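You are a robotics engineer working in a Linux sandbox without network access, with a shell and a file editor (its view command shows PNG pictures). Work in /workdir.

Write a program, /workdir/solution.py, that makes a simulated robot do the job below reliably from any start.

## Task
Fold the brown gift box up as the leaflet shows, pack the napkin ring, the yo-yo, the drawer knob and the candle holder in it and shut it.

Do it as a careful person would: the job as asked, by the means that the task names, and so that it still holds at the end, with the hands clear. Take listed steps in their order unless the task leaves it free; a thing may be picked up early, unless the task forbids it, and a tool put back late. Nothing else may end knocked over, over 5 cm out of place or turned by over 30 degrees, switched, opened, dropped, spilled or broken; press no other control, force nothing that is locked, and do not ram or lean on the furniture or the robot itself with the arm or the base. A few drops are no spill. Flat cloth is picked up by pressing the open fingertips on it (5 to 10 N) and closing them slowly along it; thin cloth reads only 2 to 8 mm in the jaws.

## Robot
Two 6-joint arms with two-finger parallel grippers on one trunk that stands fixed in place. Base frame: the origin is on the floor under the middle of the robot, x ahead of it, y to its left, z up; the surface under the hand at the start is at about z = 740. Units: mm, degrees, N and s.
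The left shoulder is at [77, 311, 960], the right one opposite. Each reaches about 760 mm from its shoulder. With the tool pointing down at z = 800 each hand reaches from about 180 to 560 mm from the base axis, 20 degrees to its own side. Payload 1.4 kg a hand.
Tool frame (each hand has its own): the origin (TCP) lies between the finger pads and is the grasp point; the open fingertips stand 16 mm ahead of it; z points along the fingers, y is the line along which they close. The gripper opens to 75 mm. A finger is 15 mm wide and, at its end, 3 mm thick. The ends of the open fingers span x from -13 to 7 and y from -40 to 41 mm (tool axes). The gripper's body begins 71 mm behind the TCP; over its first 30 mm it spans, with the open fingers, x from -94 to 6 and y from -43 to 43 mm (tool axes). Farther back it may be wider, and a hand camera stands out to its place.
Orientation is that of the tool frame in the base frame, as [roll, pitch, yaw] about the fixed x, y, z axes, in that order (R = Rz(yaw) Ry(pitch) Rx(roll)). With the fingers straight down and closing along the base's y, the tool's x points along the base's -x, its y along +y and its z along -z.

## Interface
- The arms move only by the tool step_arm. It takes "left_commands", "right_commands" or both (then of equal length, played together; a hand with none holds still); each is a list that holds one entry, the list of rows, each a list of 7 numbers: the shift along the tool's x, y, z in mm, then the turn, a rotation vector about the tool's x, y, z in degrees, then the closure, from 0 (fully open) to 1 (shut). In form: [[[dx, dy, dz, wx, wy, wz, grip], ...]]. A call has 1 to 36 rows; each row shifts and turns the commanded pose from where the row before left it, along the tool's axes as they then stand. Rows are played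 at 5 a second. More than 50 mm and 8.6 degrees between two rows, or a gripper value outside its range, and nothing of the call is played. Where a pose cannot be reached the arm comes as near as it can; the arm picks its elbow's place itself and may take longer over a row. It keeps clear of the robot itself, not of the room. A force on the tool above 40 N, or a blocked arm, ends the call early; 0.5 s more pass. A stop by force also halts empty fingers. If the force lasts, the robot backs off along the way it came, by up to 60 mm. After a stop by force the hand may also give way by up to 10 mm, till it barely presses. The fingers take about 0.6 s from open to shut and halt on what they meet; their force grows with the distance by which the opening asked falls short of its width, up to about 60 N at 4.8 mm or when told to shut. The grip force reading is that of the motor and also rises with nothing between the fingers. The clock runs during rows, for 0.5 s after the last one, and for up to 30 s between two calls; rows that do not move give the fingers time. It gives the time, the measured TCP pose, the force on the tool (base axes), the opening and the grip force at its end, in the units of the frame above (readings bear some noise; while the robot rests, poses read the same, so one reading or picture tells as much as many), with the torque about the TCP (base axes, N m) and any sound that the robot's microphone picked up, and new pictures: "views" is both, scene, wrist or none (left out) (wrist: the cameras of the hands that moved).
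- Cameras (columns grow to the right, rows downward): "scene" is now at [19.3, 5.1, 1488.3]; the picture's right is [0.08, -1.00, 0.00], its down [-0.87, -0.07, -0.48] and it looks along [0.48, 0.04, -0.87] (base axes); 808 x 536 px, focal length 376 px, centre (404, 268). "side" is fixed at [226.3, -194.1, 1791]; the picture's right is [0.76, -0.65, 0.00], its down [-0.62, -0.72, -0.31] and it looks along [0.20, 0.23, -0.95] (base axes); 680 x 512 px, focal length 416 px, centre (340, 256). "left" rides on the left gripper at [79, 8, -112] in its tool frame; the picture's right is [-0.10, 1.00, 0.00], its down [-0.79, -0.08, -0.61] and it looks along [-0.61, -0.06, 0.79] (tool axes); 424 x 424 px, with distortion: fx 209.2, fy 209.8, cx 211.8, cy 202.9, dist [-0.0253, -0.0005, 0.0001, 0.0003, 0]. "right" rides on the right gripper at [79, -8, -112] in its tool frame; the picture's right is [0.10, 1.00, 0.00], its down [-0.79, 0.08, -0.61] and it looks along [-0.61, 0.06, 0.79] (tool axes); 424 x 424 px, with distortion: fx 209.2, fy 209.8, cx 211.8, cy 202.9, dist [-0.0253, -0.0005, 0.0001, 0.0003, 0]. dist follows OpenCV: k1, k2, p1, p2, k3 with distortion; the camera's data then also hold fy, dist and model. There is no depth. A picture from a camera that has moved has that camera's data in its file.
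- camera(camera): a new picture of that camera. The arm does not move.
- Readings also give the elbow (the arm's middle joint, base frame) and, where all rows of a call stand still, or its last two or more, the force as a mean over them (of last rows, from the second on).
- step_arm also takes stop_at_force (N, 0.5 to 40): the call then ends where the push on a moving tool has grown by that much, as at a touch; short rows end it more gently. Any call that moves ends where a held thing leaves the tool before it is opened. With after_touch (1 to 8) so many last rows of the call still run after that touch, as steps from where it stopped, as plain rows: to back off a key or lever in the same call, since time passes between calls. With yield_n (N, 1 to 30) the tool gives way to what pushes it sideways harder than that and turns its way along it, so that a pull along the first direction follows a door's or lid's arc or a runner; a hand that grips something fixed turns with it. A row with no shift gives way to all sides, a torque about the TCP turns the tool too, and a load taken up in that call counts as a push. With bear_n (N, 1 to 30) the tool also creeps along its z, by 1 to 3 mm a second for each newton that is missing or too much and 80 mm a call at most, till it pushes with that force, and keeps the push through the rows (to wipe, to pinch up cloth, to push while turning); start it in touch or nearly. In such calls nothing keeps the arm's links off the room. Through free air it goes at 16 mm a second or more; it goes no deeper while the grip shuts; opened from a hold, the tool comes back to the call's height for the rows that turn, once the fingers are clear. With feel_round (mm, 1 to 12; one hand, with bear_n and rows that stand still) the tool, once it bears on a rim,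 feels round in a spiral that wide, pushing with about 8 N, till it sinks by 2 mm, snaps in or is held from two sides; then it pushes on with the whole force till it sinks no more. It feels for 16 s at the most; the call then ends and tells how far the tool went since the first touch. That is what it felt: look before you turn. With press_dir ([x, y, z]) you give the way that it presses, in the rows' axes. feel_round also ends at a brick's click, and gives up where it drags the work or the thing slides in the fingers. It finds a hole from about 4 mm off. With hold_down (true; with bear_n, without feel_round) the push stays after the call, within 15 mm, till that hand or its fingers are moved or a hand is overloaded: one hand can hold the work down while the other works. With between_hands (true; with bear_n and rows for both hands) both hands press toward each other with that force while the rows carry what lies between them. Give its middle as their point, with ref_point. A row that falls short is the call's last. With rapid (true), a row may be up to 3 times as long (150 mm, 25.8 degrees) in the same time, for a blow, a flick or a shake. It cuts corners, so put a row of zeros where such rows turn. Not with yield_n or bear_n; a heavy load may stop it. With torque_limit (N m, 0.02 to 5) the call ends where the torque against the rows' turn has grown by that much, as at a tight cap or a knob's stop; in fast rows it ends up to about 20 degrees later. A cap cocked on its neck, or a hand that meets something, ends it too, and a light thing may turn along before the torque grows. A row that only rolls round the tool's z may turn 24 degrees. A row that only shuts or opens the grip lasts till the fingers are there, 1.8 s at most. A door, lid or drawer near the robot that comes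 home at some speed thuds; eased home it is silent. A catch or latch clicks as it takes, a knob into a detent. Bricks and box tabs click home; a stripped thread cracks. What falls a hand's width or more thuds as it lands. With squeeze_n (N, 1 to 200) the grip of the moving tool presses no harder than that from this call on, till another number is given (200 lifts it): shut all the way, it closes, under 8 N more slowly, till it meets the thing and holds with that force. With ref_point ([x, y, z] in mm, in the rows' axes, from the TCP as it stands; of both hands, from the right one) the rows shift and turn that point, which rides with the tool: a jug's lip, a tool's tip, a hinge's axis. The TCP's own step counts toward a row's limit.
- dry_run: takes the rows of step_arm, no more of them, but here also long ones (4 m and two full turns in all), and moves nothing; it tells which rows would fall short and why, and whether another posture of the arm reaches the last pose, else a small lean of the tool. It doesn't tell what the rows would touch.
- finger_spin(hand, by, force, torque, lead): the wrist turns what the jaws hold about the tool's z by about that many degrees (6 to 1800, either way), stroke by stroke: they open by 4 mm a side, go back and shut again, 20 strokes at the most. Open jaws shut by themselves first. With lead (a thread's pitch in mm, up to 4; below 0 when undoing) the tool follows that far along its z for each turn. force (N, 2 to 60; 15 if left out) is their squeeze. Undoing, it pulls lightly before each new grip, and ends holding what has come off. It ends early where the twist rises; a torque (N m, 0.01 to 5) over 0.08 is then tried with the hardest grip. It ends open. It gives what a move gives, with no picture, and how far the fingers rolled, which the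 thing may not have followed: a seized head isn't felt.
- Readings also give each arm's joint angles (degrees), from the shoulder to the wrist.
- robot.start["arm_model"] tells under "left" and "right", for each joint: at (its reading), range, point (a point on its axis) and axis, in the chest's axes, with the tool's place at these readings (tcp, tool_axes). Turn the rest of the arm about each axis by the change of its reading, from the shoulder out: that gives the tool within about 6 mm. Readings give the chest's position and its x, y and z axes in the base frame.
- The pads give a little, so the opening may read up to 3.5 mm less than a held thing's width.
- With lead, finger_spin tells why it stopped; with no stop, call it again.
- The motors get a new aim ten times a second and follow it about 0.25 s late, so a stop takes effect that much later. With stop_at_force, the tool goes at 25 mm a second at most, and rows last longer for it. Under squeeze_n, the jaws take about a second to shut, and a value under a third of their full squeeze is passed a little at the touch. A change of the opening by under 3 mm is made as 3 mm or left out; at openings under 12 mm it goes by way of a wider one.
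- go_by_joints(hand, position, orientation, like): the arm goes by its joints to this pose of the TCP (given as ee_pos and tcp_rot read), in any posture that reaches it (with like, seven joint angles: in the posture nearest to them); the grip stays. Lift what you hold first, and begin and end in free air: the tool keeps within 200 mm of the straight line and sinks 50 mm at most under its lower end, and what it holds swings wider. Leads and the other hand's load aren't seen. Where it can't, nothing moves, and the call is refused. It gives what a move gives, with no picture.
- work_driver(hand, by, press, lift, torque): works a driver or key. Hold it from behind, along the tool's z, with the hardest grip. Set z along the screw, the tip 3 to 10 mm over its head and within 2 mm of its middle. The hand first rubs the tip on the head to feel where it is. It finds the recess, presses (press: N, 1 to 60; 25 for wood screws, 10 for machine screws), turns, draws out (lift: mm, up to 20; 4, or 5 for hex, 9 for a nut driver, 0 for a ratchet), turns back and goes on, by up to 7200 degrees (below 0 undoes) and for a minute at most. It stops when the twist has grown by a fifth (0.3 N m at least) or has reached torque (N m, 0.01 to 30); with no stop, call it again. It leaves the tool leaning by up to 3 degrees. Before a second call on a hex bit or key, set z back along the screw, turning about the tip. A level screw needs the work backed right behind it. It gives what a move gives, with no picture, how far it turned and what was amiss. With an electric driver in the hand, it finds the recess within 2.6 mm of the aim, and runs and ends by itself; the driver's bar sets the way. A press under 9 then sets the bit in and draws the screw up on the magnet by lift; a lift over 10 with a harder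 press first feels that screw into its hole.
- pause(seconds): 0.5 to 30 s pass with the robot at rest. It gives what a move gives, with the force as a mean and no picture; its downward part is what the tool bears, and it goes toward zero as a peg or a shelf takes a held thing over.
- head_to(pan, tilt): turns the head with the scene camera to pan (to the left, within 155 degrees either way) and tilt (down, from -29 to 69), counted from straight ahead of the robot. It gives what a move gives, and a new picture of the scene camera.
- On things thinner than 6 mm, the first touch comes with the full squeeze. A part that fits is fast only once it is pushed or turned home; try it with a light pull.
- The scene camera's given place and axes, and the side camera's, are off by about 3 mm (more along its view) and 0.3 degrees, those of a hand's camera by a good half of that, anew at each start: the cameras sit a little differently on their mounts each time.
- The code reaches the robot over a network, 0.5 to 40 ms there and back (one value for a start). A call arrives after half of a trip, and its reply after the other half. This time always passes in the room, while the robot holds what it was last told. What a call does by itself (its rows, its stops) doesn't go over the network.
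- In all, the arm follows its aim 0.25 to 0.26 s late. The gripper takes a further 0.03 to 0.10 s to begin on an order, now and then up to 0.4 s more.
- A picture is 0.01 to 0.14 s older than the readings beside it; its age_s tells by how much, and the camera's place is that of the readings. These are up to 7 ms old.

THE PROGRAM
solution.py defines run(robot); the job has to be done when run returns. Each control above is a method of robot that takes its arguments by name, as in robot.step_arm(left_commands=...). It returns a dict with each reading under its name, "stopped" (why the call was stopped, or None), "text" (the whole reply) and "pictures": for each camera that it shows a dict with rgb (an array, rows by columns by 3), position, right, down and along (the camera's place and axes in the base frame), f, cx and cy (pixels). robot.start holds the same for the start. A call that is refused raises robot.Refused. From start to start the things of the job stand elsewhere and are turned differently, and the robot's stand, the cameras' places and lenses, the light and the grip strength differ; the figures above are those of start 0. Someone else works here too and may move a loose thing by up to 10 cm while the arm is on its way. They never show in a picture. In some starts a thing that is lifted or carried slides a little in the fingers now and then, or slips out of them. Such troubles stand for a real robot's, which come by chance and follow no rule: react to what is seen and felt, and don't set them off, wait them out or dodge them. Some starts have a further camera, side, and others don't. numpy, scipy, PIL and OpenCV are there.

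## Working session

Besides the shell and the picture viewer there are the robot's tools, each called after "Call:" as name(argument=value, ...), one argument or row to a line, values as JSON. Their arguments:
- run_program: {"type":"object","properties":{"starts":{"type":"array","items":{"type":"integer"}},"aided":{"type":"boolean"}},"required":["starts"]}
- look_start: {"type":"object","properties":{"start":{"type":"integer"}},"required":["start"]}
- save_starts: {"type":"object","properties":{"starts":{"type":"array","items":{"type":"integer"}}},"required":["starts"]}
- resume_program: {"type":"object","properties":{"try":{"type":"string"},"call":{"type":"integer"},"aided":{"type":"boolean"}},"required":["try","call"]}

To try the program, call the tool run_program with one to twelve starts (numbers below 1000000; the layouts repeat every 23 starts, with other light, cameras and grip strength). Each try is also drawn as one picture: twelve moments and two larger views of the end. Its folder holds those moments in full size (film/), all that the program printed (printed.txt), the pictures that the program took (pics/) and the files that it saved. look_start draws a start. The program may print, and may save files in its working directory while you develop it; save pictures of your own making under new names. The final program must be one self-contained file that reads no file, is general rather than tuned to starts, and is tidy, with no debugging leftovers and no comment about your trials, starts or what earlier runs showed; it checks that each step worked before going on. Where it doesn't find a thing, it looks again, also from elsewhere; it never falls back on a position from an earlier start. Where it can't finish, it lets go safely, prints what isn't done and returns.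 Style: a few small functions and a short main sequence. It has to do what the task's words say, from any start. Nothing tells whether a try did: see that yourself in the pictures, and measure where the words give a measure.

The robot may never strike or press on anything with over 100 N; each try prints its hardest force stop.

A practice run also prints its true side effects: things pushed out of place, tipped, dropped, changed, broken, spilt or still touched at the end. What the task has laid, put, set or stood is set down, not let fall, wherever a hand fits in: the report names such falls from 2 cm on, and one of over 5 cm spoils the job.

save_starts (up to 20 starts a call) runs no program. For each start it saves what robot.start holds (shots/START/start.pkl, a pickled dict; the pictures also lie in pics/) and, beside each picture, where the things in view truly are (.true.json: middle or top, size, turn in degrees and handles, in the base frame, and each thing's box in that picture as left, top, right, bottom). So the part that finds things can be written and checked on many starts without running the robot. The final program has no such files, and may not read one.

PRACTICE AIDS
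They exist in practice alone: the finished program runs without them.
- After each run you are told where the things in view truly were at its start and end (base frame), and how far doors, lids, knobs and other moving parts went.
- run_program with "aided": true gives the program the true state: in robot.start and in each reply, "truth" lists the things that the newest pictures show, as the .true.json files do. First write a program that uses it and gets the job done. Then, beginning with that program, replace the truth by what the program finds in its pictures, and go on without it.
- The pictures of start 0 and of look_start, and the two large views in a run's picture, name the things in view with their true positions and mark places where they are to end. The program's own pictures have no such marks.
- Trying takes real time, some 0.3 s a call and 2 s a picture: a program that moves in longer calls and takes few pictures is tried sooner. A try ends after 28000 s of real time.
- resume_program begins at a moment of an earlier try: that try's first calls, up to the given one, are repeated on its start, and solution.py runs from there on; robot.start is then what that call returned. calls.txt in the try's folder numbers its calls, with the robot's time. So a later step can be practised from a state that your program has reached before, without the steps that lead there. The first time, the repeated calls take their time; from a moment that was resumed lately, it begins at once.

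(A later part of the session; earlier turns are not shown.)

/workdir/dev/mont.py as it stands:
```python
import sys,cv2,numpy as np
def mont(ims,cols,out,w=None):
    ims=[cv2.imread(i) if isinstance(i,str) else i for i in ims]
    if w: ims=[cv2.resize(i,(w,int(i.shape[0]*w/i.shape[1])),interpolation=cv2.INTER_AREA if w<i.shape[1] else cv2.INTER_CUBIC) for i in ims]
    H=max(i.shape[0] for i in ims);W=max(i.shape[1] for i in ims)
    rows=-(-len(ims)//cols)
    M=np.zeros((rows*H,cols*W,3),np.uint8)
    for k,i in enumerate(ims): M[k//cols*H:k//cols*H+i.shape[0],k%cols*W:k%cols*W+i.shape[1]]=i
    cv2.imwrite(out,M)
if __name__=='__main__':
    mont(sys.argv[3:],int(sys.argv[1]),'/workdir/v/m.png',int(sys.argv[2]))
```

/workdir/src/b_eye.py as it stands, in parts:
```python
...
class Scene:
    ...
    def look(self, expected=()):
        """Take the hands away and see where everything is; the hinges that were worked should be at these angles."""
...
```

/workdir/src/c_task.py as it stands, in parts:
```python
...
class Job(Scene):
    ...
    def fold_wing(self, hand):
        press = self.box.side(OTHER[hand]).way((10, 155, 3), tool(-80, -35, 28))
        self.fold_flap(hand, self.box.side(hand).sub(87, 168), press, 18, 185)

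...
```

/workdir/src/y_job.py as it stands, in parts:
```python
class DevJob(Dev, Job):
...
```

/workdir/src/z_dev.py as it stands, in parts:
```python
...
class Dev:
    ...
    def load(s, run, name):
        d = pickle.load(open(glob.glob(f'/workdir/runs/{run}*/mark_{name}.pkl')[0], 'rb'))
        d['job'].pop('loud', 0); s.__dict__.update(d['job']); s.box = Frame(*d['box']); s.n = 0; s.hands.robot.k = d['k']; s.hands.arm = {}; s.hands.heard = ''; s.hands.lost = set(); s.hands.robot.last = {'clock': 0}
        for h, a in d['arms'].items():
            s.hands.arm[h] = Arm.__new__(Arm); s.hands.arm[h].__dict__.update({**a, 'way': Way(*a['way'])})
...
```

```bash
cd /workdir && cat src/b_eye.py src/d_run.py
```

```text
# ---------------------------------------------------------------- the cameras

HALF_OUTLINE = [(70.5, 256.7), (82, 220), (87, 220), (87, 212.7), (124, 198.7), (124, 153.5), (121, 146.7),
                (113, 131.7), (100, 117.7), (95, 113.7), (95, 111.7), (125, 111.7), (135, 93), (135, 58.2),
                (136.5, 58.2), (136.5, -58.2), (135, -58.2), (135, -96.5), (125.5, -116.3), (95, -116.3),
                (95, -106.5), (88.3, -106.5), (88.3, -113.5), (85.7, -155.3), (67, -155.3), (66, -158.6),
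                (35, -158.6), (34, -155.3)]
OUTLINE = np.array(HALF_OUTLINE + [(-x, y) for x, y in HALF_OUTLINE[::-1]])
GAZES = [(-15, 58), (10, 58), (-3, 64)]
MOUNT = {hand: (np.array([79.2, 7.7 * s, -112.1]), rot(Z, 90 + 5.58 * s) @ rot(X, -37.78)) for hand, s in SIDE.items()}


def band(near, far, near_width, far_width):
    return [(near_width, near), (far_width, far), (-far_width, far), (-near_width, near)][::1 if far > near else -1]


# Each panel's parent and its corners, anticlockwise from one end of its hinge to the other.
PANELS = {"floor": (None, band(-61.5, 61.5, 91.5, 91.5)),
          "front wall": ("floor", band(-61.5, -106.5, 93, 93)),
          "wall top": ("front wall", band(-106.5, -113.5, 88.3, 88.3)),
          "inner wall": ("wall top", band(-113.5, -156, 88.3, 85.7)),
          "back wall": ("floor", band(61.5, 106.5, 93, 93)),
          "lid": ("back wall", band(106.5, 220, 87, 87)),
          "flap": ("lid", band(220, 256.7, 82, 70.5))}
PANELS.update({f"{hand} {name}": (parent.format(hand), [(-s * x, y) for x, y in corners[::-s]])
               for hand, s in SIDE.items() for name, parent, corners in (
    ("side", "floor", [(91.5, -58.2), (136.5, -58.2), (136.5, 58.2), (91.5, 58.2)]),
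    ("back ear", "{} side", [(135, 58.2), (135, 93), (125, 111.7), (95, 111.7), (95, 58.2)]),
    ("front ear", "{} side", [(95, -58.2), (95, -116.3), (125.5, -116.3), (135, -96.5), (135, -58.2)]),
    ("wing", "lid", [(87, 111), (100, 117.7), (113, 131.7), (124, 153.5), (124, 198.7), (87, 212.7)]))})


@lru_cache(4096)
def slab(name, *angles):
    """The corners of both faces of a panel, its own hinge and those of its parents being at these angles."""
    points = np.array([(x, y, z) for x, y in PANELS[name][1] for z in (0, 3.0)])
    for angle in angles:
        name, corners = PANELS[name]
        a, b = np.array([(*corners[0], 1.5), (*corners[-1], 1.5)])
        points = a + (points - a) @ rot((a - b) / np.linalg.norm(a - b), -angle)
    return points


def chain(name, folds):
    return (folds[name], *chain(PANELS[name][0], folds)) if PANELS[name][0] else ()


def ramp(value, low, high):
    return np.clip((value - low) / (high - low), 0, 1)


def border(polygon, step=4):
    """Points along the longer edges of a clockwise polygon, and the outward normals there."""
    points, normals = [], []
    for a, b in zip(polygon, np.roll(polygon, -1, 0)):
        length = np.linalg.norm(b - a)
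        if length >= 9:
            t = (b - a) / length
            for d in np.linspace(2.5, length - 2.5, max(2, int(length / step))):
                points.append([*(a + d * t), 0])
                normals.append([-t[1], t[0], 0])
    return np.array(points), np.array(normals)


class Picture:
    def __init__(self, data):
        self.data, self.position = data, np.array(data["position"], float)
        self.axes = Rotation.from_matrix(np.c_[data["right"], data["down"], data["along"]]).as_matrix()
        rgb = cv2.GaussianBlur(data["rgb"].astype("f4"), (0, 0), 0.7) + 4
        self.tan = np.log(rgb[..., 1] / rgb[..., 2]) + 0.25 * np.log(rgb[..., 1])
        self.colour = np.log(rgb) @ np.array([[1, 0, 0], [-1, 1, 1], [0, -1, 0]], "f4")  # red, yellow, light
        self.dark = cv2.dilate((rgb.max(2) < 70).astype("u1"), np.ones((5, 5)))

    def mount(self, hand, q, shift):
        """Place the camera on a hand whose true joint angles are q."""
        p, R = forward(hand, q)
        self.position, self.axes = p + np.r_[shift[:2], 0] + R @ MOUNT[hand][0], R @ MOUNT[hand][1]
        return self

    def project(self, points):
        c, d = self.data, (points - self.position) @ self.axes
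        xy = d[..., :2] / np.maximum(d[..., 2:], 1)
        r2 = np.minimum((xy * xy).sum(-1, keepdims=True), 4)
        k1, k2 = c.get("dist", (0, 0))[:2]
        return xy * (1 + r2 * (k1 + r2 * k2)) * (c["f"], c.get("fy", c["f"])) + (c["cx"], c["cy"])

    def outline(self, box, reach):
        """Points of the flat blank's rim, the pixels where the rim is seen near them, and its normals there."""
        points, normals = border(OUTLINE)
        points, normals = points @ box.R.T + box.origin, normals @ box.R.T
        points[:, 2] += 3 * (((self.position - points) * normals).sum(1) < 0)
        uv = self.project(points)
        n = (self.project(points + np.cross(normals, Z)) - uv)[:, ::-1] * (-1, 1)
        n *= (np.sign(((self.project(points + normals) - uv) * n).sum(1)) / np.linalg.norm(n, axis=1))[:, None]
        offsets = np.arange(-reach - 1, reach + 1.01, 0.25)
        grid = (uv[:, None] + offsets[:, None] * n[:, None] - 0.5).astype("f4")
        profile = cv2.remap(self.tan, grid, None, cv2.INTER_LINEAR)
        fall = profile[:, :-8] - profile[:, 8:]
        fall[cv2.remap(self.dark, grid, None, cv2.INTER_NEAREST, borderValue=1)[:, 4:-4] > 0] = 0
        seen = fall.max(1) > 0.08
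        return points[seen], (uv + offsets[4:-4][fall.argmax(1), None] * n)[seen], n[seen]

    def misfit(self, points, pixels, normals):
        return ((self.project(points) - pixels) * normals).sum(1)


def refine(arm, picture, box):
    """Refine the arm's joint offsets, and its shift against the head's view, by its hand's picture of the flat blank."""
    def mounted(picture, q, errors):
        return picture.mount(arm.hand, q + errors[:6], errors[6:])

    q, tries, spread = arm.bent(), [], np.r_[np.full(6, 2), 5, 3]
    for guess in [(0,) * 4] if arm.views else [(0,) * 4, (0, 1, -2, 3), (0, -1, 2, -2)]:
        errors = np.r_[arm.offset, arm.shift[:2]] + np.pad(guess, (0, 4))
        for reach in (30, 20, 12, 8, 5, 3, 3):
            rim = mounted(picture, q, errors).outline(box, reach)
            fit = least_squares(lambda e: np.r_[mounted(picture, q, e).misfit(*rim), e / spread / 1.5], errors,
                                loss="cauchy", f_scale=max(0.5, reach / 5), max_nfev=10)
            errors = fit.x
        tries.append(((abs(fit.fun) < 0.7).sum(), errors, rim))
    matched, errors, rim = max(tries, key=lambda each: each[0])
    if matched > 60:
        arm.views.append((picture, q, rim))
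        errors = least_squares(lambda e: np.concatenate([mounted(p, q, e).misfit(*rim) / 10 for p, q, rim in arm.views]
                                                        + [e / spread]), errors, loss="soft_l1", f_scale=2).x
        arm.offset, arm.shift[:2] = errors[:6], errors[6:]
        arm.way = Way(arm.point(), arm.pose()[1], arm.way.gap)


class TopView:
    """A picture redrawn as a map of a level plane, one pixel a millimetre, in colours relative to the table's."""

    def __init__(self, picture, low, high, height):
        self.low, self.eye, self.height = np.array(low, float), picture.position, TABLE + height
        x, y = np.meshgrid(np.arange(low[0], high[0]), np.arange(low[1], high[1]))
        pixels = picture.project(np.dstack([x, y, np.full(x.shape, self.height)])).astype("f4") - 0.5
        colour = cv2.remap(picture.colour, pixels, None, cv2.INTER_LINEAR)
        sample = colour[::5, ::5][colour[::5, ::5, 2] > 3.9]
        counts, edges = np.histogram(sample[:, 0] + sample[:, 1], 40, (0.14, 0.54))
        usual = edges[np.convolve(counts, np.hanning(9), "same").argmax()]
        self.colour = colour - np.median(sample[abs(sample[:, 0] + sample[:, 1] - usual) < 0.06], 0)
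        self.warm = self.colour[..., 0] + self.colour[..., 1]
        self.grey = np.maximum(ramp(-self.warm, 0.1, 0.2), colour[..., 2] < 1)

    def pixels(self, points):
        share = (self.eye[2] - self.height) / (self.eye[2] - points[..., 2:])
        return self.eye[:2] + (points - self.eye)[..., :2] * share - self.low

    def draw(self, box, folds):
        """How warm the box would look: 1 on level panels and more on steep ones."""
        canvas = np.zeros(self.warm.shape, "u1")
        for points in sorted((slab(name, *chain(name, folds)) for name in PANELS), key=lambda p: p[:, 2].mean()):
            hull = cv2.convexHull((16 * self.pixels(box.origin + points @ box.R.T)).astype("i4"))
            cv2.fillConvexPoly(canvas, hull, 100 + 25 * ramp(np.hypot(*(points[1] - points[0])[:2]), 1.2, 2.7), cv2.LINE_AA, 4)
        return canvas


class BoxView(TopView):
    """Finds the box by the card's colour."""

    def __init__(self, picture):
        super().__init__(picture, (80, -560), (880, 480), 3)
        card = ramp(self.warm / np.clip(np.median(self.warm[self.warm > 0.14]), 0.16, 0.35), 0.3, 0.7).astype("f4")
        core = cv2.erode(card, np.ones((7, 7))) * (self.warm < 0.45) + 1e-4
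        level = cv2.blur(self.warm * core, (71, 71)) / cv2.blur(core, (71, 71))
        self.card = card * (1 + 0.25 * ramp(self.warm - level, 0.005, 0.045))
        self.weight = (1 - 0.6 * self.grey).astype("f4")

    def agreement(self, box, folds):
        """The share of the box's outline that has card just inside it and none just outside."""
        shape = (self.draw(box, folds) > 50).astype("u1")
        inside, outside = (cv2.distanceTransform(s, cv2.DIST_L2, 3) for s in (shape, 1 - shape))
        inside, outside = self.card[(abs(inside - 5) < 1) & (self.grey < 0.5)], self.card[abs(outside - 5) < 1]
        return min(np.r_[inside > 0.5, 0].mean(), np.r_[outside < 0.6, 0].mean())

    def search(self, folds):
        """The pose anywhere on the table at which the box covers the most card."""
        card, found = ((np.minimum(self.card, 1) - 0.5) * self.weight ** 2).astype("f4"), []
        small = np.pad(cv2.resize(card, None, fx=0.25, fy=0.25, interpolation=cv2.INTER_AREA), 20)
        near = np.array([400, -50])
        for yaw in range(0, 360, 5):
            shape = (self.draw(Frame(*near, yaw), folds)[2::4, 2::4] > 50).astype("u1")
            x, y, w, h = cv2.boundingRect(shape)
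            _, best, _, corner = cv2.minMaxLoc(cv2.matchTemplate(small, shape[y:y + h, x:x + w].astype("f4"), cv2.TM_CCORR))
            found.append((best, *(near + 4 * (np.array(corner) - (x + 20, y + 20))), yaw))
        return Frame(*max(found)[1:])

    def find(self, box, folds, doubt):
        """The agreement, pose and folds of the box: near where it was last seen, else anywhere."""
        fits = [self.fit(box, folds, doubt)] if box else []
        if not fits or self.agreement(*fits[0]) < 0.93:
            fits.append(self.fit(self.search(folds), folds, doubt))
        return max(((self.agreement(*fit), *fit) for fit in fits), key=lambda each: each[0])

    def fit(self, box, folds, doubt):
        """The pose and the hinges' angles that explain the picture best; doubt tells how far each may be off."""
        x, y = (box.at(0, 50)[:2] - self.low).astype(int)
        part = np.s_[max(y - 260, 0):y + 260, max(x - 260, 0):x + 260]
        start, spread = np.array([0.0, 0, 0, *(folds[name] for name in doubt)]), np.array([50, 50, 20, *doubt.values()])

        def state(p):
            return box.sub(*p[:3]), {**folds, **dict(zip(doubt, p[3:]))}

        def misfit(p, blur):
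            error = (self.draw(*state(p))[part] / np.float32(100) - self.card[part]) * self.weight[part]
            error = cv2.resize(error, None, fx=0.5, fy=0.5, interpolation=cv2.INTER_AREA)
            return np.r_[cv2.GaussianBlur(error, (0, 0), blur / 2).ravel() / 2, (p - start) / spread]

        p = start.copy()
        for blur in (10, 10, 6, 6, 4, 3, 2, 2):
            for k in np.flatnonzero(spread[3:] > 20) + 3 if blur in (6,) else ():
                p[k] = min(range(0, 121, 10), key=lambda a: (misfit(np.r_[p[:k], a, p[k + 1:]], 3) ** 2).sum())
            steps = np.diag(np.r_[0.5, 0.5, 0.2, np.ones(len(doubt))] * blur)
            slopes = np.array([misfit(p + d, blur) - misfit(p - d, blur) for d in steps]) / 2
            p = p - steps @ np.linalg.solve(slopes @ slopes.T, slopes @ misfit(p, blur))
        return state(p)


def disc(outer, inner=-1):
    r = np.hypot(*np.mgrid[-outer:outer + 1, -outer:outer + 1])
    kernel = ((inner < r) & (r <= outer)).astype("f4")
    return kernel / kernel.sum()


# A thing's height of middle, and its red, yellow, darkest and lightest against the table.
LOOKS = {"napkin ring": (15, 0.3, 0.09, -1.2, -0.45), "yo-yo": (15, 0.08, 0.24, 0.13, 0.44),
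         "drawer knob": (19, 0.05, -0.07, -0.88, -0.12), "candle holder": (9, 0.09, 0.25, -0.5, 0.33)}


class ThingView(TopView):
    """Finds the small round things."""

    def __init__(self, picture, low=(140, -620), high=(800, 560)):
        super().__init__(picture, low, high, 14)
        light = self.colour[..., 2]
        usual = median_filter(cv2.blur(light * (self.grey < 0.5), (3, 9))[::8], (19, 1))
        self.light = light - cv2.resize(usual, light.shape[::-1])
        odd = np.maximum(ramp(self.warm, 0.1, 0.2), ramp(abs(self.light), 0.18, 0.32)).astype("f4")
        self.odd = cv2.morphologyEx(odd, cv2.MORPH_CLOSE, (disc(5) > 0).astype("u1"))
        self.foreign = cv2.blur(self.grey, (13, 13)) > 0.8

    def on_table(self, box, folds):
        covered = self.foreign | (cv2.dilate(self.draw(box, folds), np.ones((9, 9))) > 50)
        odd = self.odd * ~covered
        around = 1 - cv2.filter2D(1 - np.maximum(odd, covered), -1, disc(44, 36), borderType=cv2.BORDER_CONSTANT)
        return self.name(odd, cv2.filter2D(odd, -1, disc(17)) - around)

    def vacancy(self, place):
        """How bare the table is round a place; all bare places are as good as each other."""
        x, y = np.round(self.pixels(place + 14 * Z)).astype(int)
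        return -max((self.odd[y - 40:y + 41, x - 40:x + 41] * disc(40)).sum(), 0.03)

    def name(self, odd, score):
        """Where the things are that look most like the blobs with the best scores."""
        places, costs, index = [], [], np.indices(odd.shape, "f4")[::-1]
        while score.max() > 0.45 and len(places) < 10:
            _, best, _, (x, y) = cv2.minMaxLoc(score)
            cv2.circle(score, (x, y), 38, 0, -1)
            part, centre = np.s_[..., max(y - 50, 0):y + 50, max(x - 50, 0):x + 50], np.array([x, y])
            for _ in range(5):
                r = np.hypot(*(index[part] - centre[:, None, None]))
                weight = odd[part] * (r < 34)
                centre = (index[part] * weight).sum((1, 2)) / weight.sum()
            look = np.r_[np.median(self.colour[part[1:]][r < 17], 0)[:2], np.percentile(self.light[part][r < 17], (10, 90))]
            places.append(self.low + centre)
            costs.append([np.linalg.norm((look - known[1:]) / (0.06, 0.07, 0.3, 0.3)) + 5 * (1 - best) for known in LOOKS.values()])
        found = {}
        for blob, k in zip(*linear_sum_assignment(np.minimum(np.reshape(costs, (-1, 4)), 3.5))):
            if costs[blob][k] < 3.5:
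                name, (height, *_) = list(LOOKS.items())[k]
                share = (self.eye[2] - TABLE - height) / (self.eye[2] - self.height)
                found[name] = np.r_[self.eye[:2] + (places[blob] - self.eye[:2]) * share, TABLE]
        return found


class Scene:
    """What the cameras have shown of the box and of the things."""

    def __init__(self, hands):
        self.hands, self.box, self.things, self.view, self.table = hands, None, {}, None, None
        self.folds, self.loose = dict.fromkeys(list(PANELS)[1:], 0), set()

    def picture(self, camera):
        picture = Picture(self.hands.robot.camera(camera=camera)["pictures"][camera])
        if camera in SIDE:
            arm = self.hands.arm[camera]
            picture.mount(camera, arm.bent() + arm.offset, arm.shift)
        return picture

    def look(self, expected=()):
        """Take the hands away and see where everything is; the hinges that were worked should be at these angles."""
        self.hands.clear()
        self.folds.update(expected)
        self.loose.update(expected)
        doubt = {name: 100 if name in expected else 4 for name in PANELS if name in self.loose}
        for pan, tilt in GAZES:
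            picture = self.picture("scene")
            agreement, box, folds = BoxView(picture).find(self.box, self.folds, doubt)
            if agreement > 0.75:
                self.box, self.folds, self.view, self.table = box, folds, picture, ThingView(picture)
                self.things = self.table.on_table(box, folds)
                return
            self.hands.robot.head_to(pan=pan, tilt=tilt)
        raise Failed("the box is not to be seen")

    def find(self, name):
        """Where a thing lies on the table; the hands' cameras look where the head's cannot."""
        for x, y in ((255, 200), (255, 450), (430, 420)):
            for hand in SIDE:
                if name not in self.things:
                    self.hands.move(hand, [Way(np.array([x, y * SIDE[hand], TABLE + 180]), tool(180), 75)])
                    for camera in (hand, "scene"):
                        self.things = {**ThingView(self.picture(camera)).on_table(self.box, self.folds), **self.things}
                    self.hands.withdraw(hand)
        if name not in self.things:
            raise Failed(f"the {name} is not to be seen")
        return self.things[name]

    def edges_inside(self):
        """How sharply the colour changes over the box's floor, one pixel a millimetre."""
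        x, y = np.meshgrid(np.arange(-90, 91), np.arange(-60, 61))
        pixels = self.view.project(self.box.origin + np.dstack([x, y, np.full(x.shape, 20)]) @ self.box.R.T)
        inside = cv2.remap(self.view.colour, pixels.astype("f4") - 0.5, None, cv2.INTER_LINEAR)
        return np.linalg.norm(np.dstack(np.gradient(inside, axis=(0, 1))), axis=2)

    def newcomer(self, before):
        """Where in the box a thing lies that was not among the edges seen before, if there is one."""
        new = ramp(self.edges_inside() - cv2.dilate(before, np.ones((5, 5))), 0, 0.06) ** 2
        score = cv2.filter2D(new, -1, disc(27) + disc(27, 22) / 3, borderType=cv2.BORDER_CONSTANT)
        if score.max() > 0.2:
            return np.argwhere(score > 0.9 * score.max()).mean(0)[::-1] - (90, 60)


def run(robot):
    job = Job(Hands(robot))
    steps = {"laying the blank out": job.lay_out,
             "raising the sides": job.raise_sides,
             "turning the ears in": job.turn_ears_in,
             "locking the front wall": job.lock_front,
             "folding the lid's wings and flap": job.fold_lid,
             "packing the things": job.pack_things,
             "shutting the lid": job.shut_lid}
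    for done, step in enumerate(steps.values()):
        try:
            step()
        except (Failed, robot.Refused) as trouble:
            with suppress(Failed, robot.Refused):
                job.hands.recover()
            print(f"Stopped: {trouble}. Not done: {', '.join(list(steps)[done:])}.")
            return
    print("The box is folded, packed and shut.")
```

```bash
cd /workdir && cat src/y_job.py src/z_dev.py dev/f1.py dev/f2.py mk.sh fin.sh sq.sh; cat dev/show.py
```

```text
class DevJob(Dev, Job):
    STEPS = ['lay_out', 'raise_sides', 'turn_ears_in', 'lock_front', 'fold_lid', 'pack_things', 'shut_lid']
    def __init__(s, robot):
        Job.__init__(s, DevHands(robot)); s.hands.job = s; s.T = {}; s.bias = None
    def picture(s, camera):
        p = Job.picture(s, camera); r = s.hands.robot.reply
        s.seen = s.note(r); pickle.dump({**r, 'mount': (p.position, p.axes)}, open(f'snap{s.n:03d}_{camera}.pkl', 'wb')); s.n += 1
        return p
    def look(s, expected=()):
        Job.look(s, expected); T = s.seen; b = T.get('box'); out = [f'#{s.n - 1}', np.r_[s.box.origin[:2], s.box.yaw]]
        if b:
            e = np.r_[s.box.origin[:2] - b['centre'][:2], wrap(s.box.yaw - b['yaw'])]
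            if s.bias is None: s.bias = e; out.append('bias')
            else: e = e - s.bias
            out.append('(%.1f %.1f %.1f)' % tuple(e) + (f" TILT {b['tilt']}" if b['tilt'] > 1 else ''))
        for n, a in s.folds.items():
            t = T.get(n, {}).get('now')
            if n in expected or (t is not None and abs(t - a) > 9): out.append(f"{ab(n)}={a:.0f}" + (f"/{t:.0f}" if t is not None else ''))
        for n in LOOKS:
            if n in s.things and n in T and np.linalg.norm(s.things[n][:2] - T[n]['centre'][:2]) > 16: out.append(f"!{ab(n)} {s.things[n][:2]}/{T[n]['centre']}")
            if n in T and T[n]['tilt'] > 10: out.append(f"{ab(n)} tilt {T[n]['tilt']}")
        out.append('[' + ' '.join(ab(n) for n in s.things) + ']')
        log('  ', *out)
    def attempt(s, action, expected=()):
        f = getattr(action, 'func', action); s.hands.quiet = f.__name__ not in getattr(s, 'loud', ())
        log(f"{s.hands.robot.last['clock']:.0f}s c{s.hands.robot.k}", f.__name__, *[a for a in getattr(action, 'args', ()) if not isinstance(a, Frame)]); LOG.flush()
        s.save(f'c{s.hands.robot.k}')
        def act():
            try: action()
            except Failed as e: log('   TROUBLE', e); raise
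        return Job.attempt(s, act, expected)
    def calibrate(s):
        Job.calibrate(s)
        for h, a in s.hands.arm.items(): log('   calib', h[0], [len(v[2][0]) for v in a.views[-4:]], np.round(a.offset, 1).tolist(), a.shift)
    def newcomer(s, before):
        f = Job.newcomer(s, before); log('   in', f); return f
    def pick(s, hand, place, R):
        if s.hands.virtual: return s.hands.hover(hand, grasp(place, 22, R, 75))
        Job.pick(s, hand, place, R); a = s.hands.arm[hand]
        t = min((np.array(s.T[n]['centre'][:2]) for n in LOOKS if n in s.T), key=lambda c: np.linalg.norm(c - place[:2]), default=None)
        log('   picked', hand[0], a.way.at[:2], 'true', t, f'tilt {np.degrees(np.arccos(min(1, -R[2, 2]))):.0f} w{a.width:.0f}')
    def script(s, frm=None, to=None):
        for n in s.STEPS[s.STEPS.index(frm) + 1 if frm else 0:s.STEPS.index(to) + 1 if to else None]:
            getattr(s, n)(); s.mark(n)


# ================= development rig (not part of the final program)
import pickle, glob, os
LOG = open('log.txt', 'w')
np.set_printoptions(precision=0, suppress=True, linewidth=200)
def log(*a): print(*a, file=LOG, flush=True)
BALLS = [((0, 0, 12), 6, 1), ((-10, 0, -20), 16, 1), ((-25, 0, -48), 24, 1)] + [((x, y, -78), 22, 0) for x in (-15, -44, -72) for y in (-22, 22)] + [((-44, 0, z), 32, 0) for z in (-110, -140, -170)] + [((84, 0, -118), 22, 0), ((20, 0, -105), 12, 0), ((50, 0, -105), 12, 0)]
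BALLS += [((x, y * k, z), r, 0) for x, y, z, r in ((-88, 50, -64, 12), (12, 46, -60, 10), (-40, 52, -70, 14), (-64, 50, -68, 12), (-14, 50, -66, 12)) for k in (1, -1)]
def balls(hand, q, gap):
    p, R = forward(hand, q); out = [[*(p + R @ (np.array(c) + [0, s * f * gap / 2, 0])), r] for c, r, f in BALLS for s in ((-1, 1) if f else (1,))]
    R = rot(Z, -SIDE[hand] * q[0]); p = np.array([60, 300 * SIDE[hand], 960]) + R @ (20, 0, 0)
    for bend, link, bs in ((q[1], (0, 0, 264), []), (q[2] - 90, (245, 0, 60), [(-121, 0, 14, 52)]), (q[3], (74, 0, 0), [(7, 0, 67, 34), (-26, 0, 66, 34), (-60, 0, 9, 47)])):
        R = R @ rot(Y, bend); p = p + R @ link; out += [[*(p + R @ b[:3]), b[3]] for b in bs]
    return np.array(out)
LEAF = Frame(565, 25, -85)
def leaflet(A):
    L = LEAF.local(A[:, :3]); return (np.hypot(np.maximum(L[:, 0], 0), np.maximum(np.maximum(L[:, 2] * .578 - L[:, 1] * .816, 0), L[:, 2] - 265)) - A[:, 3]).min()
class Counter:
    def __init__(s, robot): s.robot = robot; s.k = 0; s.start = s.last = robot.start; s.Refused = getattr(robot, 'Refused', Exception)
    def __getattr__(s, a):
        f = getattr(s.robot, a)
        def call(**kw):
            r = f(**kw); s.k += 1
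            s.reply = r
            if 'clock' in r: s.last = r
            return r
        return call
class Virtual:
    def __init__(s, n): s.start = pickle.load(open(f'/workdir/shots/{n}/start.pkl', 'rb')); s.n = n
class DevHands(Hands):
    verbose = 1; quiet = True
    def __init__(s, robot):
        s.virtual = isinstance(robot, Virtual)
        if 'left_ee_pos' in robot.start: super().__init__(Counter(robot))
        else: s.robot = Counter(robot)
    def play(s, ways, speed=35, wait=2, **limits):
        import sys
        f = sys._getframe(1); names = []
        while f and len(names) < 2:
            if f.f_code.co_name not in ('move', 'm', 'play'): names.append(f.f_code.co_name)
            f = f.f_back
        if s.virtual:
            for hand, ws in ways.items():
                arm, oth = s.arm[hand], s.arm[OTHER[hand]]
                st = arm.steps(ws, max(speed, 25)); m = min((10 - arm.strain([w]), i) for i, w in enumerate(st)); d = lf = 999
                O = balls(oth.hand, oth.goal, oth.way.gap)
                for w in st:
                    arm.rows(w); A = balls(hand, arm.goal, w.gap)
                    if len(ways) == 1: d = min(d, (np.linalg.norm(A[:, None, :3] - O[None, :, :3], axis=2) - A[:, 3:] - O[:, 3]).min())
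                    lf = min(lf, leaflet(A))
                arm.q = arm.goal + FLEX * arm.lead + BACKLASH * arm.sense
                s.worst = np.minimum(getattr(s, 'worst', 99), (m[0], d, lf))
                if s.verbose and (m[0] < 6 or d < 5 or lf < 10):
                    w = st[m[1]]; log('!!', hand[0], '<'.join(names), f'room {m[0]:.0f} arms {d:.0f} leaf {lf:.0f}', w.at, inverse(hand, w.at - w.R @ w.tip, w.R))
            return
        h0 = len(s.heard); B = s.job.box or FOLDING_POSE; ok = True
        try: super().play(ways, speed, wait, **limits)
        except Failed as e: ok = False; err = e
        extra = [l for l in s.heard[h0:].replace('clock', '\nclock').split('\n') if l and not l.startswith(('left_', 'right_', 'chest', 'head', 'clock', 'stops so far')) and 'joints allow' not in l]
        if extra: log('   TEXT', names, extra)
        for hand, ws in ways.items():
            arm, w = s.arm[hand], ws[-1]
            if not ok or (not s.quiet and names[0] not in ('hover', 'rise', 'travel', 'withdraw', 'crank', 'touch', 'steer')):
                log(f"{s.robot.last['clock']:.0f}", hand[0], '<'.join(names), B.local(arm.point(w.tip)), 'e', (arm.point(w.tip) - w.at) @ B.R, 'F', np.array(s.robot.last[hand + '_wrist_force']) @ B.R, f'w{arm.width:.1f}', '' if ok else 'STOP')
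        if not ok: raise err
        if not s.quiet and names[0] in getattr(s.job, 'film', {}): s.job.snap(*s.job.film[names[0]])
    def hover(s, hand, way, speed=35):
        super().hover(hand, way, speed); e = s.arm[hand].error()
        if not s.virtual and np.linalg.norm(e) > 5: log("   hover error", hand[0], e @ s.job.box.R)
    def crank(s, hand, path, start, end):
        tr = []
        def p(a, f):
            if f and (not tr or tr[-1][1] != round(f, 1)): tr.append((int(a), round(float(f), 1)))
            return path(a, f)
        f = super().crank(hand, p, start, end)
        if not s.quiet: log('   crank', ' '.join(f'{a}:{f}' for a, f in tr))
        return f
    def steer(s, ways, *a, **k):
        k0 = s.robot.k; super().steer(ways, *a, **k)
        if not s.quiet: log('   steer', s.robot.k - k0, *[f'{h[0]} e {s.arm[h].error() @ s.job.box.R} push {s.arm[h].way.push @ s.job.box.R}' for h in ways])
    def touch(s, hand, way, force):
        super().touch(hand, way, force)
        if not s.quiet: log('   height', hand[0], round(s.arm[hand].shift[2], 1))
class Dev:
    """mixin: truth, snapshots, marks"""
    n = 0
    def note(s, r):
        t = r.get('truth') or []
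        t = t['things'] if isinstance(t, dict) else t
        seen = {x['name'].replace('brown gift box ', '').replace('brown gift ', '').replace('lid wing', 'wing').replace('lid flap', 'flap'): x for x in t}
        s.T = {**getattr(s, 'T', {}), **seen}; return seen
    def snap(s, *cams):
        for c in cams:
            s.picture(c); log(f'   #{s.n - 1}', ' '.join(f"{ab(n)}={t['now']:.0f}" for n, t in sorted(s.seen.items()) if 'now' in t and abs(t['now']) > 1.5))
    def mark(s, name):
        log('MARK', name, 'call', s.hands.robot.k); s.save(name)
    def save(s, name):
        pickle.dump({'job': {k: v for k, v in s.__dict__.items() if k not in ('hands', 'robot', 'box', 'table', 'view', 'empty', 'loud', 'film')}, 'box': (*s.box.origin[:2], s.box.yaw), 'k': s.hands.robot.k,
                     'arms': {h: {**a.__dict__, 'way': tuple(a.way), 'views': []} for h, a in s.hands.arm.items()}}, open(f'mark_{name}.pkl', 'wb'))
    def load(s, run, name):
        d = pickle.load(open(glob.glob(f'/workdir/runs/{run}*/mark_{name}.pkl')[0], 'rb'))
        d['job'].pop('loud', 0); s.__dict__.update(d['job']); s.box = Frame(*d['box']); s.n = 0; s.hands.robot.k = d['k']; s.hands.arm = {}; s.hands.heard = ''; s.hands.lost = set(); s.hands.robot.last = {'clock': 0}
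        for h, a in d['arms'].items():
            s.hands.arm[h] = Arm.__new__(Arm); s.hands.arm[h].__dict__.update({**a, 'way': Way(*a['way'])})
ab = lambda n: ''.join(w[0] for w in n.split()).upper() if n != 'lid' else 'LID'
def run(robot):
    j = DevJob(robot); j.loud = ('roll_front', 'shut'); j.script()
def run(robot):
    j = DevJob(robot); H = j.hands; j.load('092_start13', 'c397'); H.quiet = False
    j.film = {'roll_front': ('right', 'left'), 'press_tabs': ('left',), 'curl_again': ('right', 'left')}
    j.roll_front()
#!/bin/bash
cd /workdir; cat src/[a-c]_*.py src/z_dev.py src/y_job.py "$@" dev/guard.py > solution.py; python3 -m py_compile solution.py
#!/bin/bash
cd /workdir; cat src/[a-d]_*.py > solution.py; python3 -m py_compile solution.py
#!/bin/bash
cd /workdir; ./sm.py $1 | sed -E 's/ F \[[^]]*\]//g; s/ height [lr] -?[0-9.]+//g; s/[0-9]+ [lr] (let_go|pinch|hold_side|nudge_side|fold_flap|fold_side|sweep|bear)<[a-z_]+ \[[^]]*\] e \[[^]]*\] w[0-9.]+ ?//g; s/[0-9]+ ([lr]) [a-z_]+<[a-z_]+ /\1/g; s/ w0.0//g; s/ steer [0-9]+ / st /g; s/ e \[/e[/g; s/ push \[/p[/g'
import sys,glob,pickle,cv2,numpy as np
sys.path.insert(0,'/workdir/dev')
from mont import mont
# show.py run cols width spec...   spec: 3r / 3l / 3s / 3d [:x0,y0,x1,y1]
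run=sorted(glob.glob('/workdir/runs/*'))[int(sys.argv[1])] if sys.argv[1].startswith('-') else glob.glob(f'/workdir/runs/{sys.argv[1]}_*')[0]
ims=[]
for s in sys.argv[4:]:
    s,*crop=s.split(':'); c={'r':'right','l':'left','s':'scene','d':'side'}[s[-1]]
    im=pickle.load(open(f'{run}/snap{int(s[:-1]):03d}_{c}.pkl','rb'))['pictures'][c]['rgb'][...,::-1].copy()
    b=list(map(int,crop[0].split(','))) if crop else {'s':(250,100,560,400),'d':(190,110,510,420)}.get(s[-1],(0,0,424,300))
    im=im[b[1]:b[3],b[0]:b[2]]; w=int(sys.argv[3])
    im=cv2.resize(im,(w,im.shape[0]*w//im.shape[1]),interpolation=cv2.INTER_CUBIC)
    im=((im/255.)**.8*255).astype('u1')
    cv2.putText(im,s,(5,20),0,.7,(0,0,255),2); ims.append(im)
mont(ims,int(sys.argv[2]),'/workdir/v/m.png')
```

```bash
cd /workdir && ls runs | tail -8; for r in runs/096*; do echo $r; grep -A2 fold_wing $r/log.txt | cut -c1-200; done; cat dev/guard.py
```

```text
095_start10
095_start11
095_start12
095_start8
096_start12
096_start13
096_start14
096_start15
runs/096_start12
706s c345 fold_wing left
   hover error r [ 1. -3. -5.]
   #42 [310. -60. 274.] (0.9 -0.0 -0.1) LW=49 [DK CH NR Y]
761s c373 fold_wing left
   hover error l [-2. -4. -4.]
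   #43 [310. -60. 274.] (0.5 0.3 -0.3) LW=93 [DK CH NR Y]
817s c402 fold_wing right
   #44 [308. -58. 273.] (1.2 0.9 0.1) RW=102/99 [DK CH NR Y]
870s c430 carry
runs/096_start13
814s c398 fold_wing left
   #42 [307. -66. 273.] (-1.1 -0.8 0.5) LW=90 [DK CH NR Y]
869s c427 fold_wing right
   hover error l [-1. -4. -4.]
   #43 [306. -66. 273.] (-0.8 -1.0 0.5) RW=59/60 [DK CH NR Y]
924s c456 fold_wing right
   #44 [307. -67. 273.] (-0.9 -0.6 0.7) RW=64/63 [DK CH NR Y]
1000s c500 fold_wing right
   #45 [307. -68. 274.] (-0.9 -0.2 -0.1) RW=64/63 [DK CH NR Y]
FAILED the right wing would not fold ['script', 'fold_lid']
runs/096_start14
726s c367 fold_wing left
   hover error l [-2. -5. -3.]
   hover error r [ 0. -4. -6.]
--
784s c397 fold_wing left
   hover error r [ 1. -3. -5.]
   #42 [309. -62. 274.] (1.7 -1.4 -0.2) LW=66 [CH NR Y DK]
845s c429 fold_wing left
   hover error l [-4. -3. -3.]
   hover error r [-1. -4. -5.]
runs/096_start15
709s c361 fold_wing left
   #41 [310. -64. 274.] (-0.0 -0.5 0.5) LW=91 [CH NR Y DK]
763s c389 fold_wing right
   #42 [308. -63. 273.] (0.8 -0.6 0.1) RW=103/100 [CH NR Y DK]
817s c418 carry

_run = run
def run(robot):
    try: _run(robot)
    except Failed as e:
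        import traceback; log('FAILED', e, [f.name for f in traceback.extract_tb(e.__traceback__)][2:-1])
```

```bash
cd /workdir && cat > dev/f2.py <<'EOF'
def run(robot):
    j = DevJob(robot); H = j.hands; j.load('096_start13', 'c427'); H.quiet = False
    j.film = {'fold_flap': ('right',), 'crank': ('right',), 'sweep': ('right',)}
    j.fold_wing('right'); j.look({'right wing': 100})
EOF
./mk.sh dev/f2.py; cat lg.sh; ls runs/096_start13 | head -30
```

```text
#!/bin/bash
cat $(ls -d /workdir/runs/* | tail -${2:-1} | head -1)/log.txt | tail -n +${1:-1} | sed -E 's/ [A-Z]+=-?0\.[0-4]\b//g; s/ +/ /g; s/\[ /[/g; s/\.0\b//g; s/\. / /g; s/\.\]/]/g'
calls.txt
film
film.png
log.txt
mark_c106.pkl
mark_c125.pkl
mark_c144.pkl
mark_c183.pkl
mark_c199.pkl
mark_c215.pkl
mark_c24.pkl
mark_c241.pkl
mark_c267.pkl
mark_c287.pkl
mark_c307.pkl
mark_c319.pkl
mark_c330.pkl
mark_c342.pkl
mark_c387.pkl
mark_c398.pkl
mark_c427.pkl
mark_c456.pkl
mark_c46.pkl
mark_c500.pkl
mark_c68.pkl
mark_c90.pkl
mark_lay_out.pkl
mark_lock_front.pkl
mark_raise_sides.pkl
mark_turn_ears_in.pkl
```

Call:
resume_program(
  try="096_start13",
  call=427,
  aided=true,
)

```text
start 13: the program ran to its end; ended at 926 s after 48 calls; force stops 0; side effects: none; picture: runs/097_start13/film.png
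truly, at the start (base frame, mm): brown gift box middle [426.0, -241.0, 741.0], turned 86.0 degrees; napkin ring middle [550.0, -31.0, 754.0], turned 88.0 degrees; brown gift box inside top [425.0, -241.0, 743.0], turned 86.0 degrees; yo-yo middle [536.0, 98.0, 754.0], turned 177.0 degrees; drawer knob middle [673.0, -316.0, 753.0], turned 163.0 degrees; candle holder middle [380.0, -446.0, 753.0], turned -84.0 degrees; brown gift box left lid wing middle [253.0, -331.0, 741.0], turned to 0.0 degrees (shut 90.0, open 0.0); brown gift box left back ear middle [334.0, -348.0, 741.0], turned to 0.0 degrees (shut 90.0, open 0.0); brown gift box lid middle [264.0, -228.0, 741.0], turned to -0.0 degrees (shut 90.0, open 0.0); brown gift box back wall middle [342.0, -234.0, 741.0], turned to -0.0 degrees (shut 90.0, open 0.0); brown gift box left side middle [418.0, -355.0, 741.0], turned to 0.0 degrees (shut 90.0, open 0.0); brown gift box lid flap middle [189.0, -223.0, 741.0], turned to -0.0 degrees (shut 90.0, open 0.0); brown gift box right lid wing middle [269.0, -125.0, 741.0], turned to 0.0 degrees (shut 90.0, open 0.0); brown gift box left front ear middle [504.0, -361.0, 741.0], turned to -0.0 degrees (shut 90.0, open 0.0); brown gift box right back ear middle [352.0, -121.0, 741.0], turned to 0.0 degrees (shut 90.0, open 0.0); brown gift box front wall middle [510.0, -247.0, 741.0], turned to -0.0 degrees (shut 90.0, open 0.0)
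truly, at the end (base frame, mm): brown gift box middle [307.0, -64.0, 741.0], turned -87.0 degrees; napkin ring middle [434.0, 286.0, 754.0], turned 120.0 degrees; brown gift box inside top [309.0, -64.0, 743.0], turned -87.0 degrees; yo-yo middle [341.0, 287.0, 754.0], turned -163.0 degrees; drawer knob middle [510.0, -462.0, 753.0], turned 146.0 degrees; candle holder middle [380.0, -446.0, 753.0], turned -84.0 degrees; brown gift box right side middle [312.0, -156.0, 764.0], turned to 89.0 degrees (shut 90.0, open 0.0); brown gift box right front ear middle [252.0, -130.0, 765.0], turned to 89.6 degrees (shut 90.0, open 0.0); brown gift box right back ear middle [370.0, -127.0, 764.0], turned to 87.4 degrees (shut 90.0, open 0.0); brown gift box right lid wing middle [469.0, -151.0, 785.0], turned to 60.6 degrees (shut 90.0, open 0.0); brown gift box wall top middle [249.0, -67.0, 787.0], turned to 87.2 degrees (shut 90.0, open 0.0); brown gift box inner wall middle [253.0, -67.0, 765.0], turned to 91.9 degrees (shut 90.0, open 0.0); brown gift box front wall middle [246.0, -67.0, 764.0], turned to 89.3 degrees (shut 90.0, open 0.0); brown gift box back wall middle [391.0, -60.0, 748.0], turned to 16.7 degrees (shut 90.0, open 0.0); brown gift box left side middle [303.0, 28.0, 764.0], turned to 89.0 degrees (shut 90.0, open 0.0); brown gift box lid middle [466.0, -56.0, 771.0], turned to 0.0 degrees (shut 90.0, open 0.0)
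truly, parts that move: brown gift box left lid wing turns from 90 (shut) to 0 (open) degrees: 0 at the start, 0 to 172 on the way, 99.8 at the end; brown gift box left back ear turns from 90 (shut) to 0 (open) degrees: 0 at the start, -17 to 164.5 on the way, 80 at the end; brown gift box lid turns from 90 (shut) to 0 (open) degrees: -0 at the start, -1.1 to 0.9 on the way, 0 at the end; brown gift box back wall turns from 90 (shut) to 0 (open) degrees: -0 at the start, -0.2 to 29.3 on the way, 16.7 at the end; brown gift box left side turns from 90 (shut) to 0 (open) degrees: 0 at the start, -0.1 to 142.4 on the way, 89 at the end; brown gift box lid flap turns from 90 (shut) to 0 (open) degrees: -0 at the start, -0 to 0.1 on the way, 0.1 at the end; brown gift box right lid wing turns from 90 (shut) to 0 (open) degrees: 0 at the start, 0 to 110.9 on the way, 60.6 at the end; brown gift box left front ear turns from 90 (shut) to 0 (open) degrees: -0 at the start, -17.1 to 160.4 on the way, 89.6 at the end
```

```bash
cd /workdir && ./lg.sh; python3 dev/show.py -1 5 300 $(seq -f '%gr' 0 14)
```

```text
876 r fold_flap<fold_wing [117 164 3] e [1 -4 -3] F [1 3 -1] w0 
 #0 BW=16 IW=92 LBE=80 LW=100 RBE=87 RFE=90 RS=89
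885 l fold_flap<fold_wing [-15 144 0] e [-5 -11 -3] F [-3 -1 4] w0 
 #1 BW=16 IW=92 LBE=80 LS=89 LW=100 RBE=87 RS=89 RW=9
 height l -4.6
 #2 BW=16 IW=92 LBE=80 LS=89 LW=100 RBE=87 RS=89 RW=14
 #3 BW=16 IW=92 LBE=80 LS=89 LW=100 RBE=87 RS=89 RW=15
 #4 BW=16 IW=92 LBE=80 LS=89 LW=100 RBE=87 RS=89 RW=19
 #5 BW=16 IW=92 LBE=80 LS=89 LW=100 RBE=87 RS=89 RW=26
 #6 BW=16 IW=92 LBE=80 LS=89 LW=100 RBE=87 RS=89 RW=47
 #7 BW=16 IW=92 LBE=80 LS=89 LW=100 RBE=87 RS=89 RW=78
 #8 BW=16 IW=92 LBE=80 LS=89 LW=100 RBE=87 RS=89 RW=100
 #9 BW=16 IW=92 LBE=80 LS=89 LW=100 RBE=87 RS=89 RW=108
 #10 BW=16 IW=92 LBE=80 LS=89 LW=100 RBE=87 RS=89 RW=111
 #11 BW=16 IW=92 LBE=80 LS=89 LW=100 RBE=87 RS=89 RW=108
 #12 BW=16 IW=92 LBE=80 LS=89 LW=100 RBE=87 RS=89 RW=90
 #13 BW=16 IW=92 LBE=80 LS=89 LW=100 RBE=87 RS=89 RW=65
 #14 BW=16 IW=92 LBE=80 LS=89 LW=100 RBE=87 RS=89 RW=64
 #15 BW=16 IW=92 LBE=80 LS=89 LW=100 RBE=87 RS=89 RW=64
 #16 BW=16 IW=92 LBE=80 LS=89 LW=100 RBE=87 RS=89 RW=64
 crank 25:3 35:4.3 35:4.3 35:4.3 35:5.7 35:6.9 38:7.8 48:7.4 72:5.8 103:4.5 126:4.9 136:5.6 142:6.7 144:8.8 157:5.1
914 r sweep<fold_flap [124 168 53] e [0 -0 -2] F [-0 1 -2] w0 
 #17 BW=16 IW=92 LBE=80 LS=89 LW=100 RBE=87 RS=89 RW=61
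 #18 [306 -66 273] (-0.8 -1 0.3) RW=61/61 [DK CH NR Y]
```

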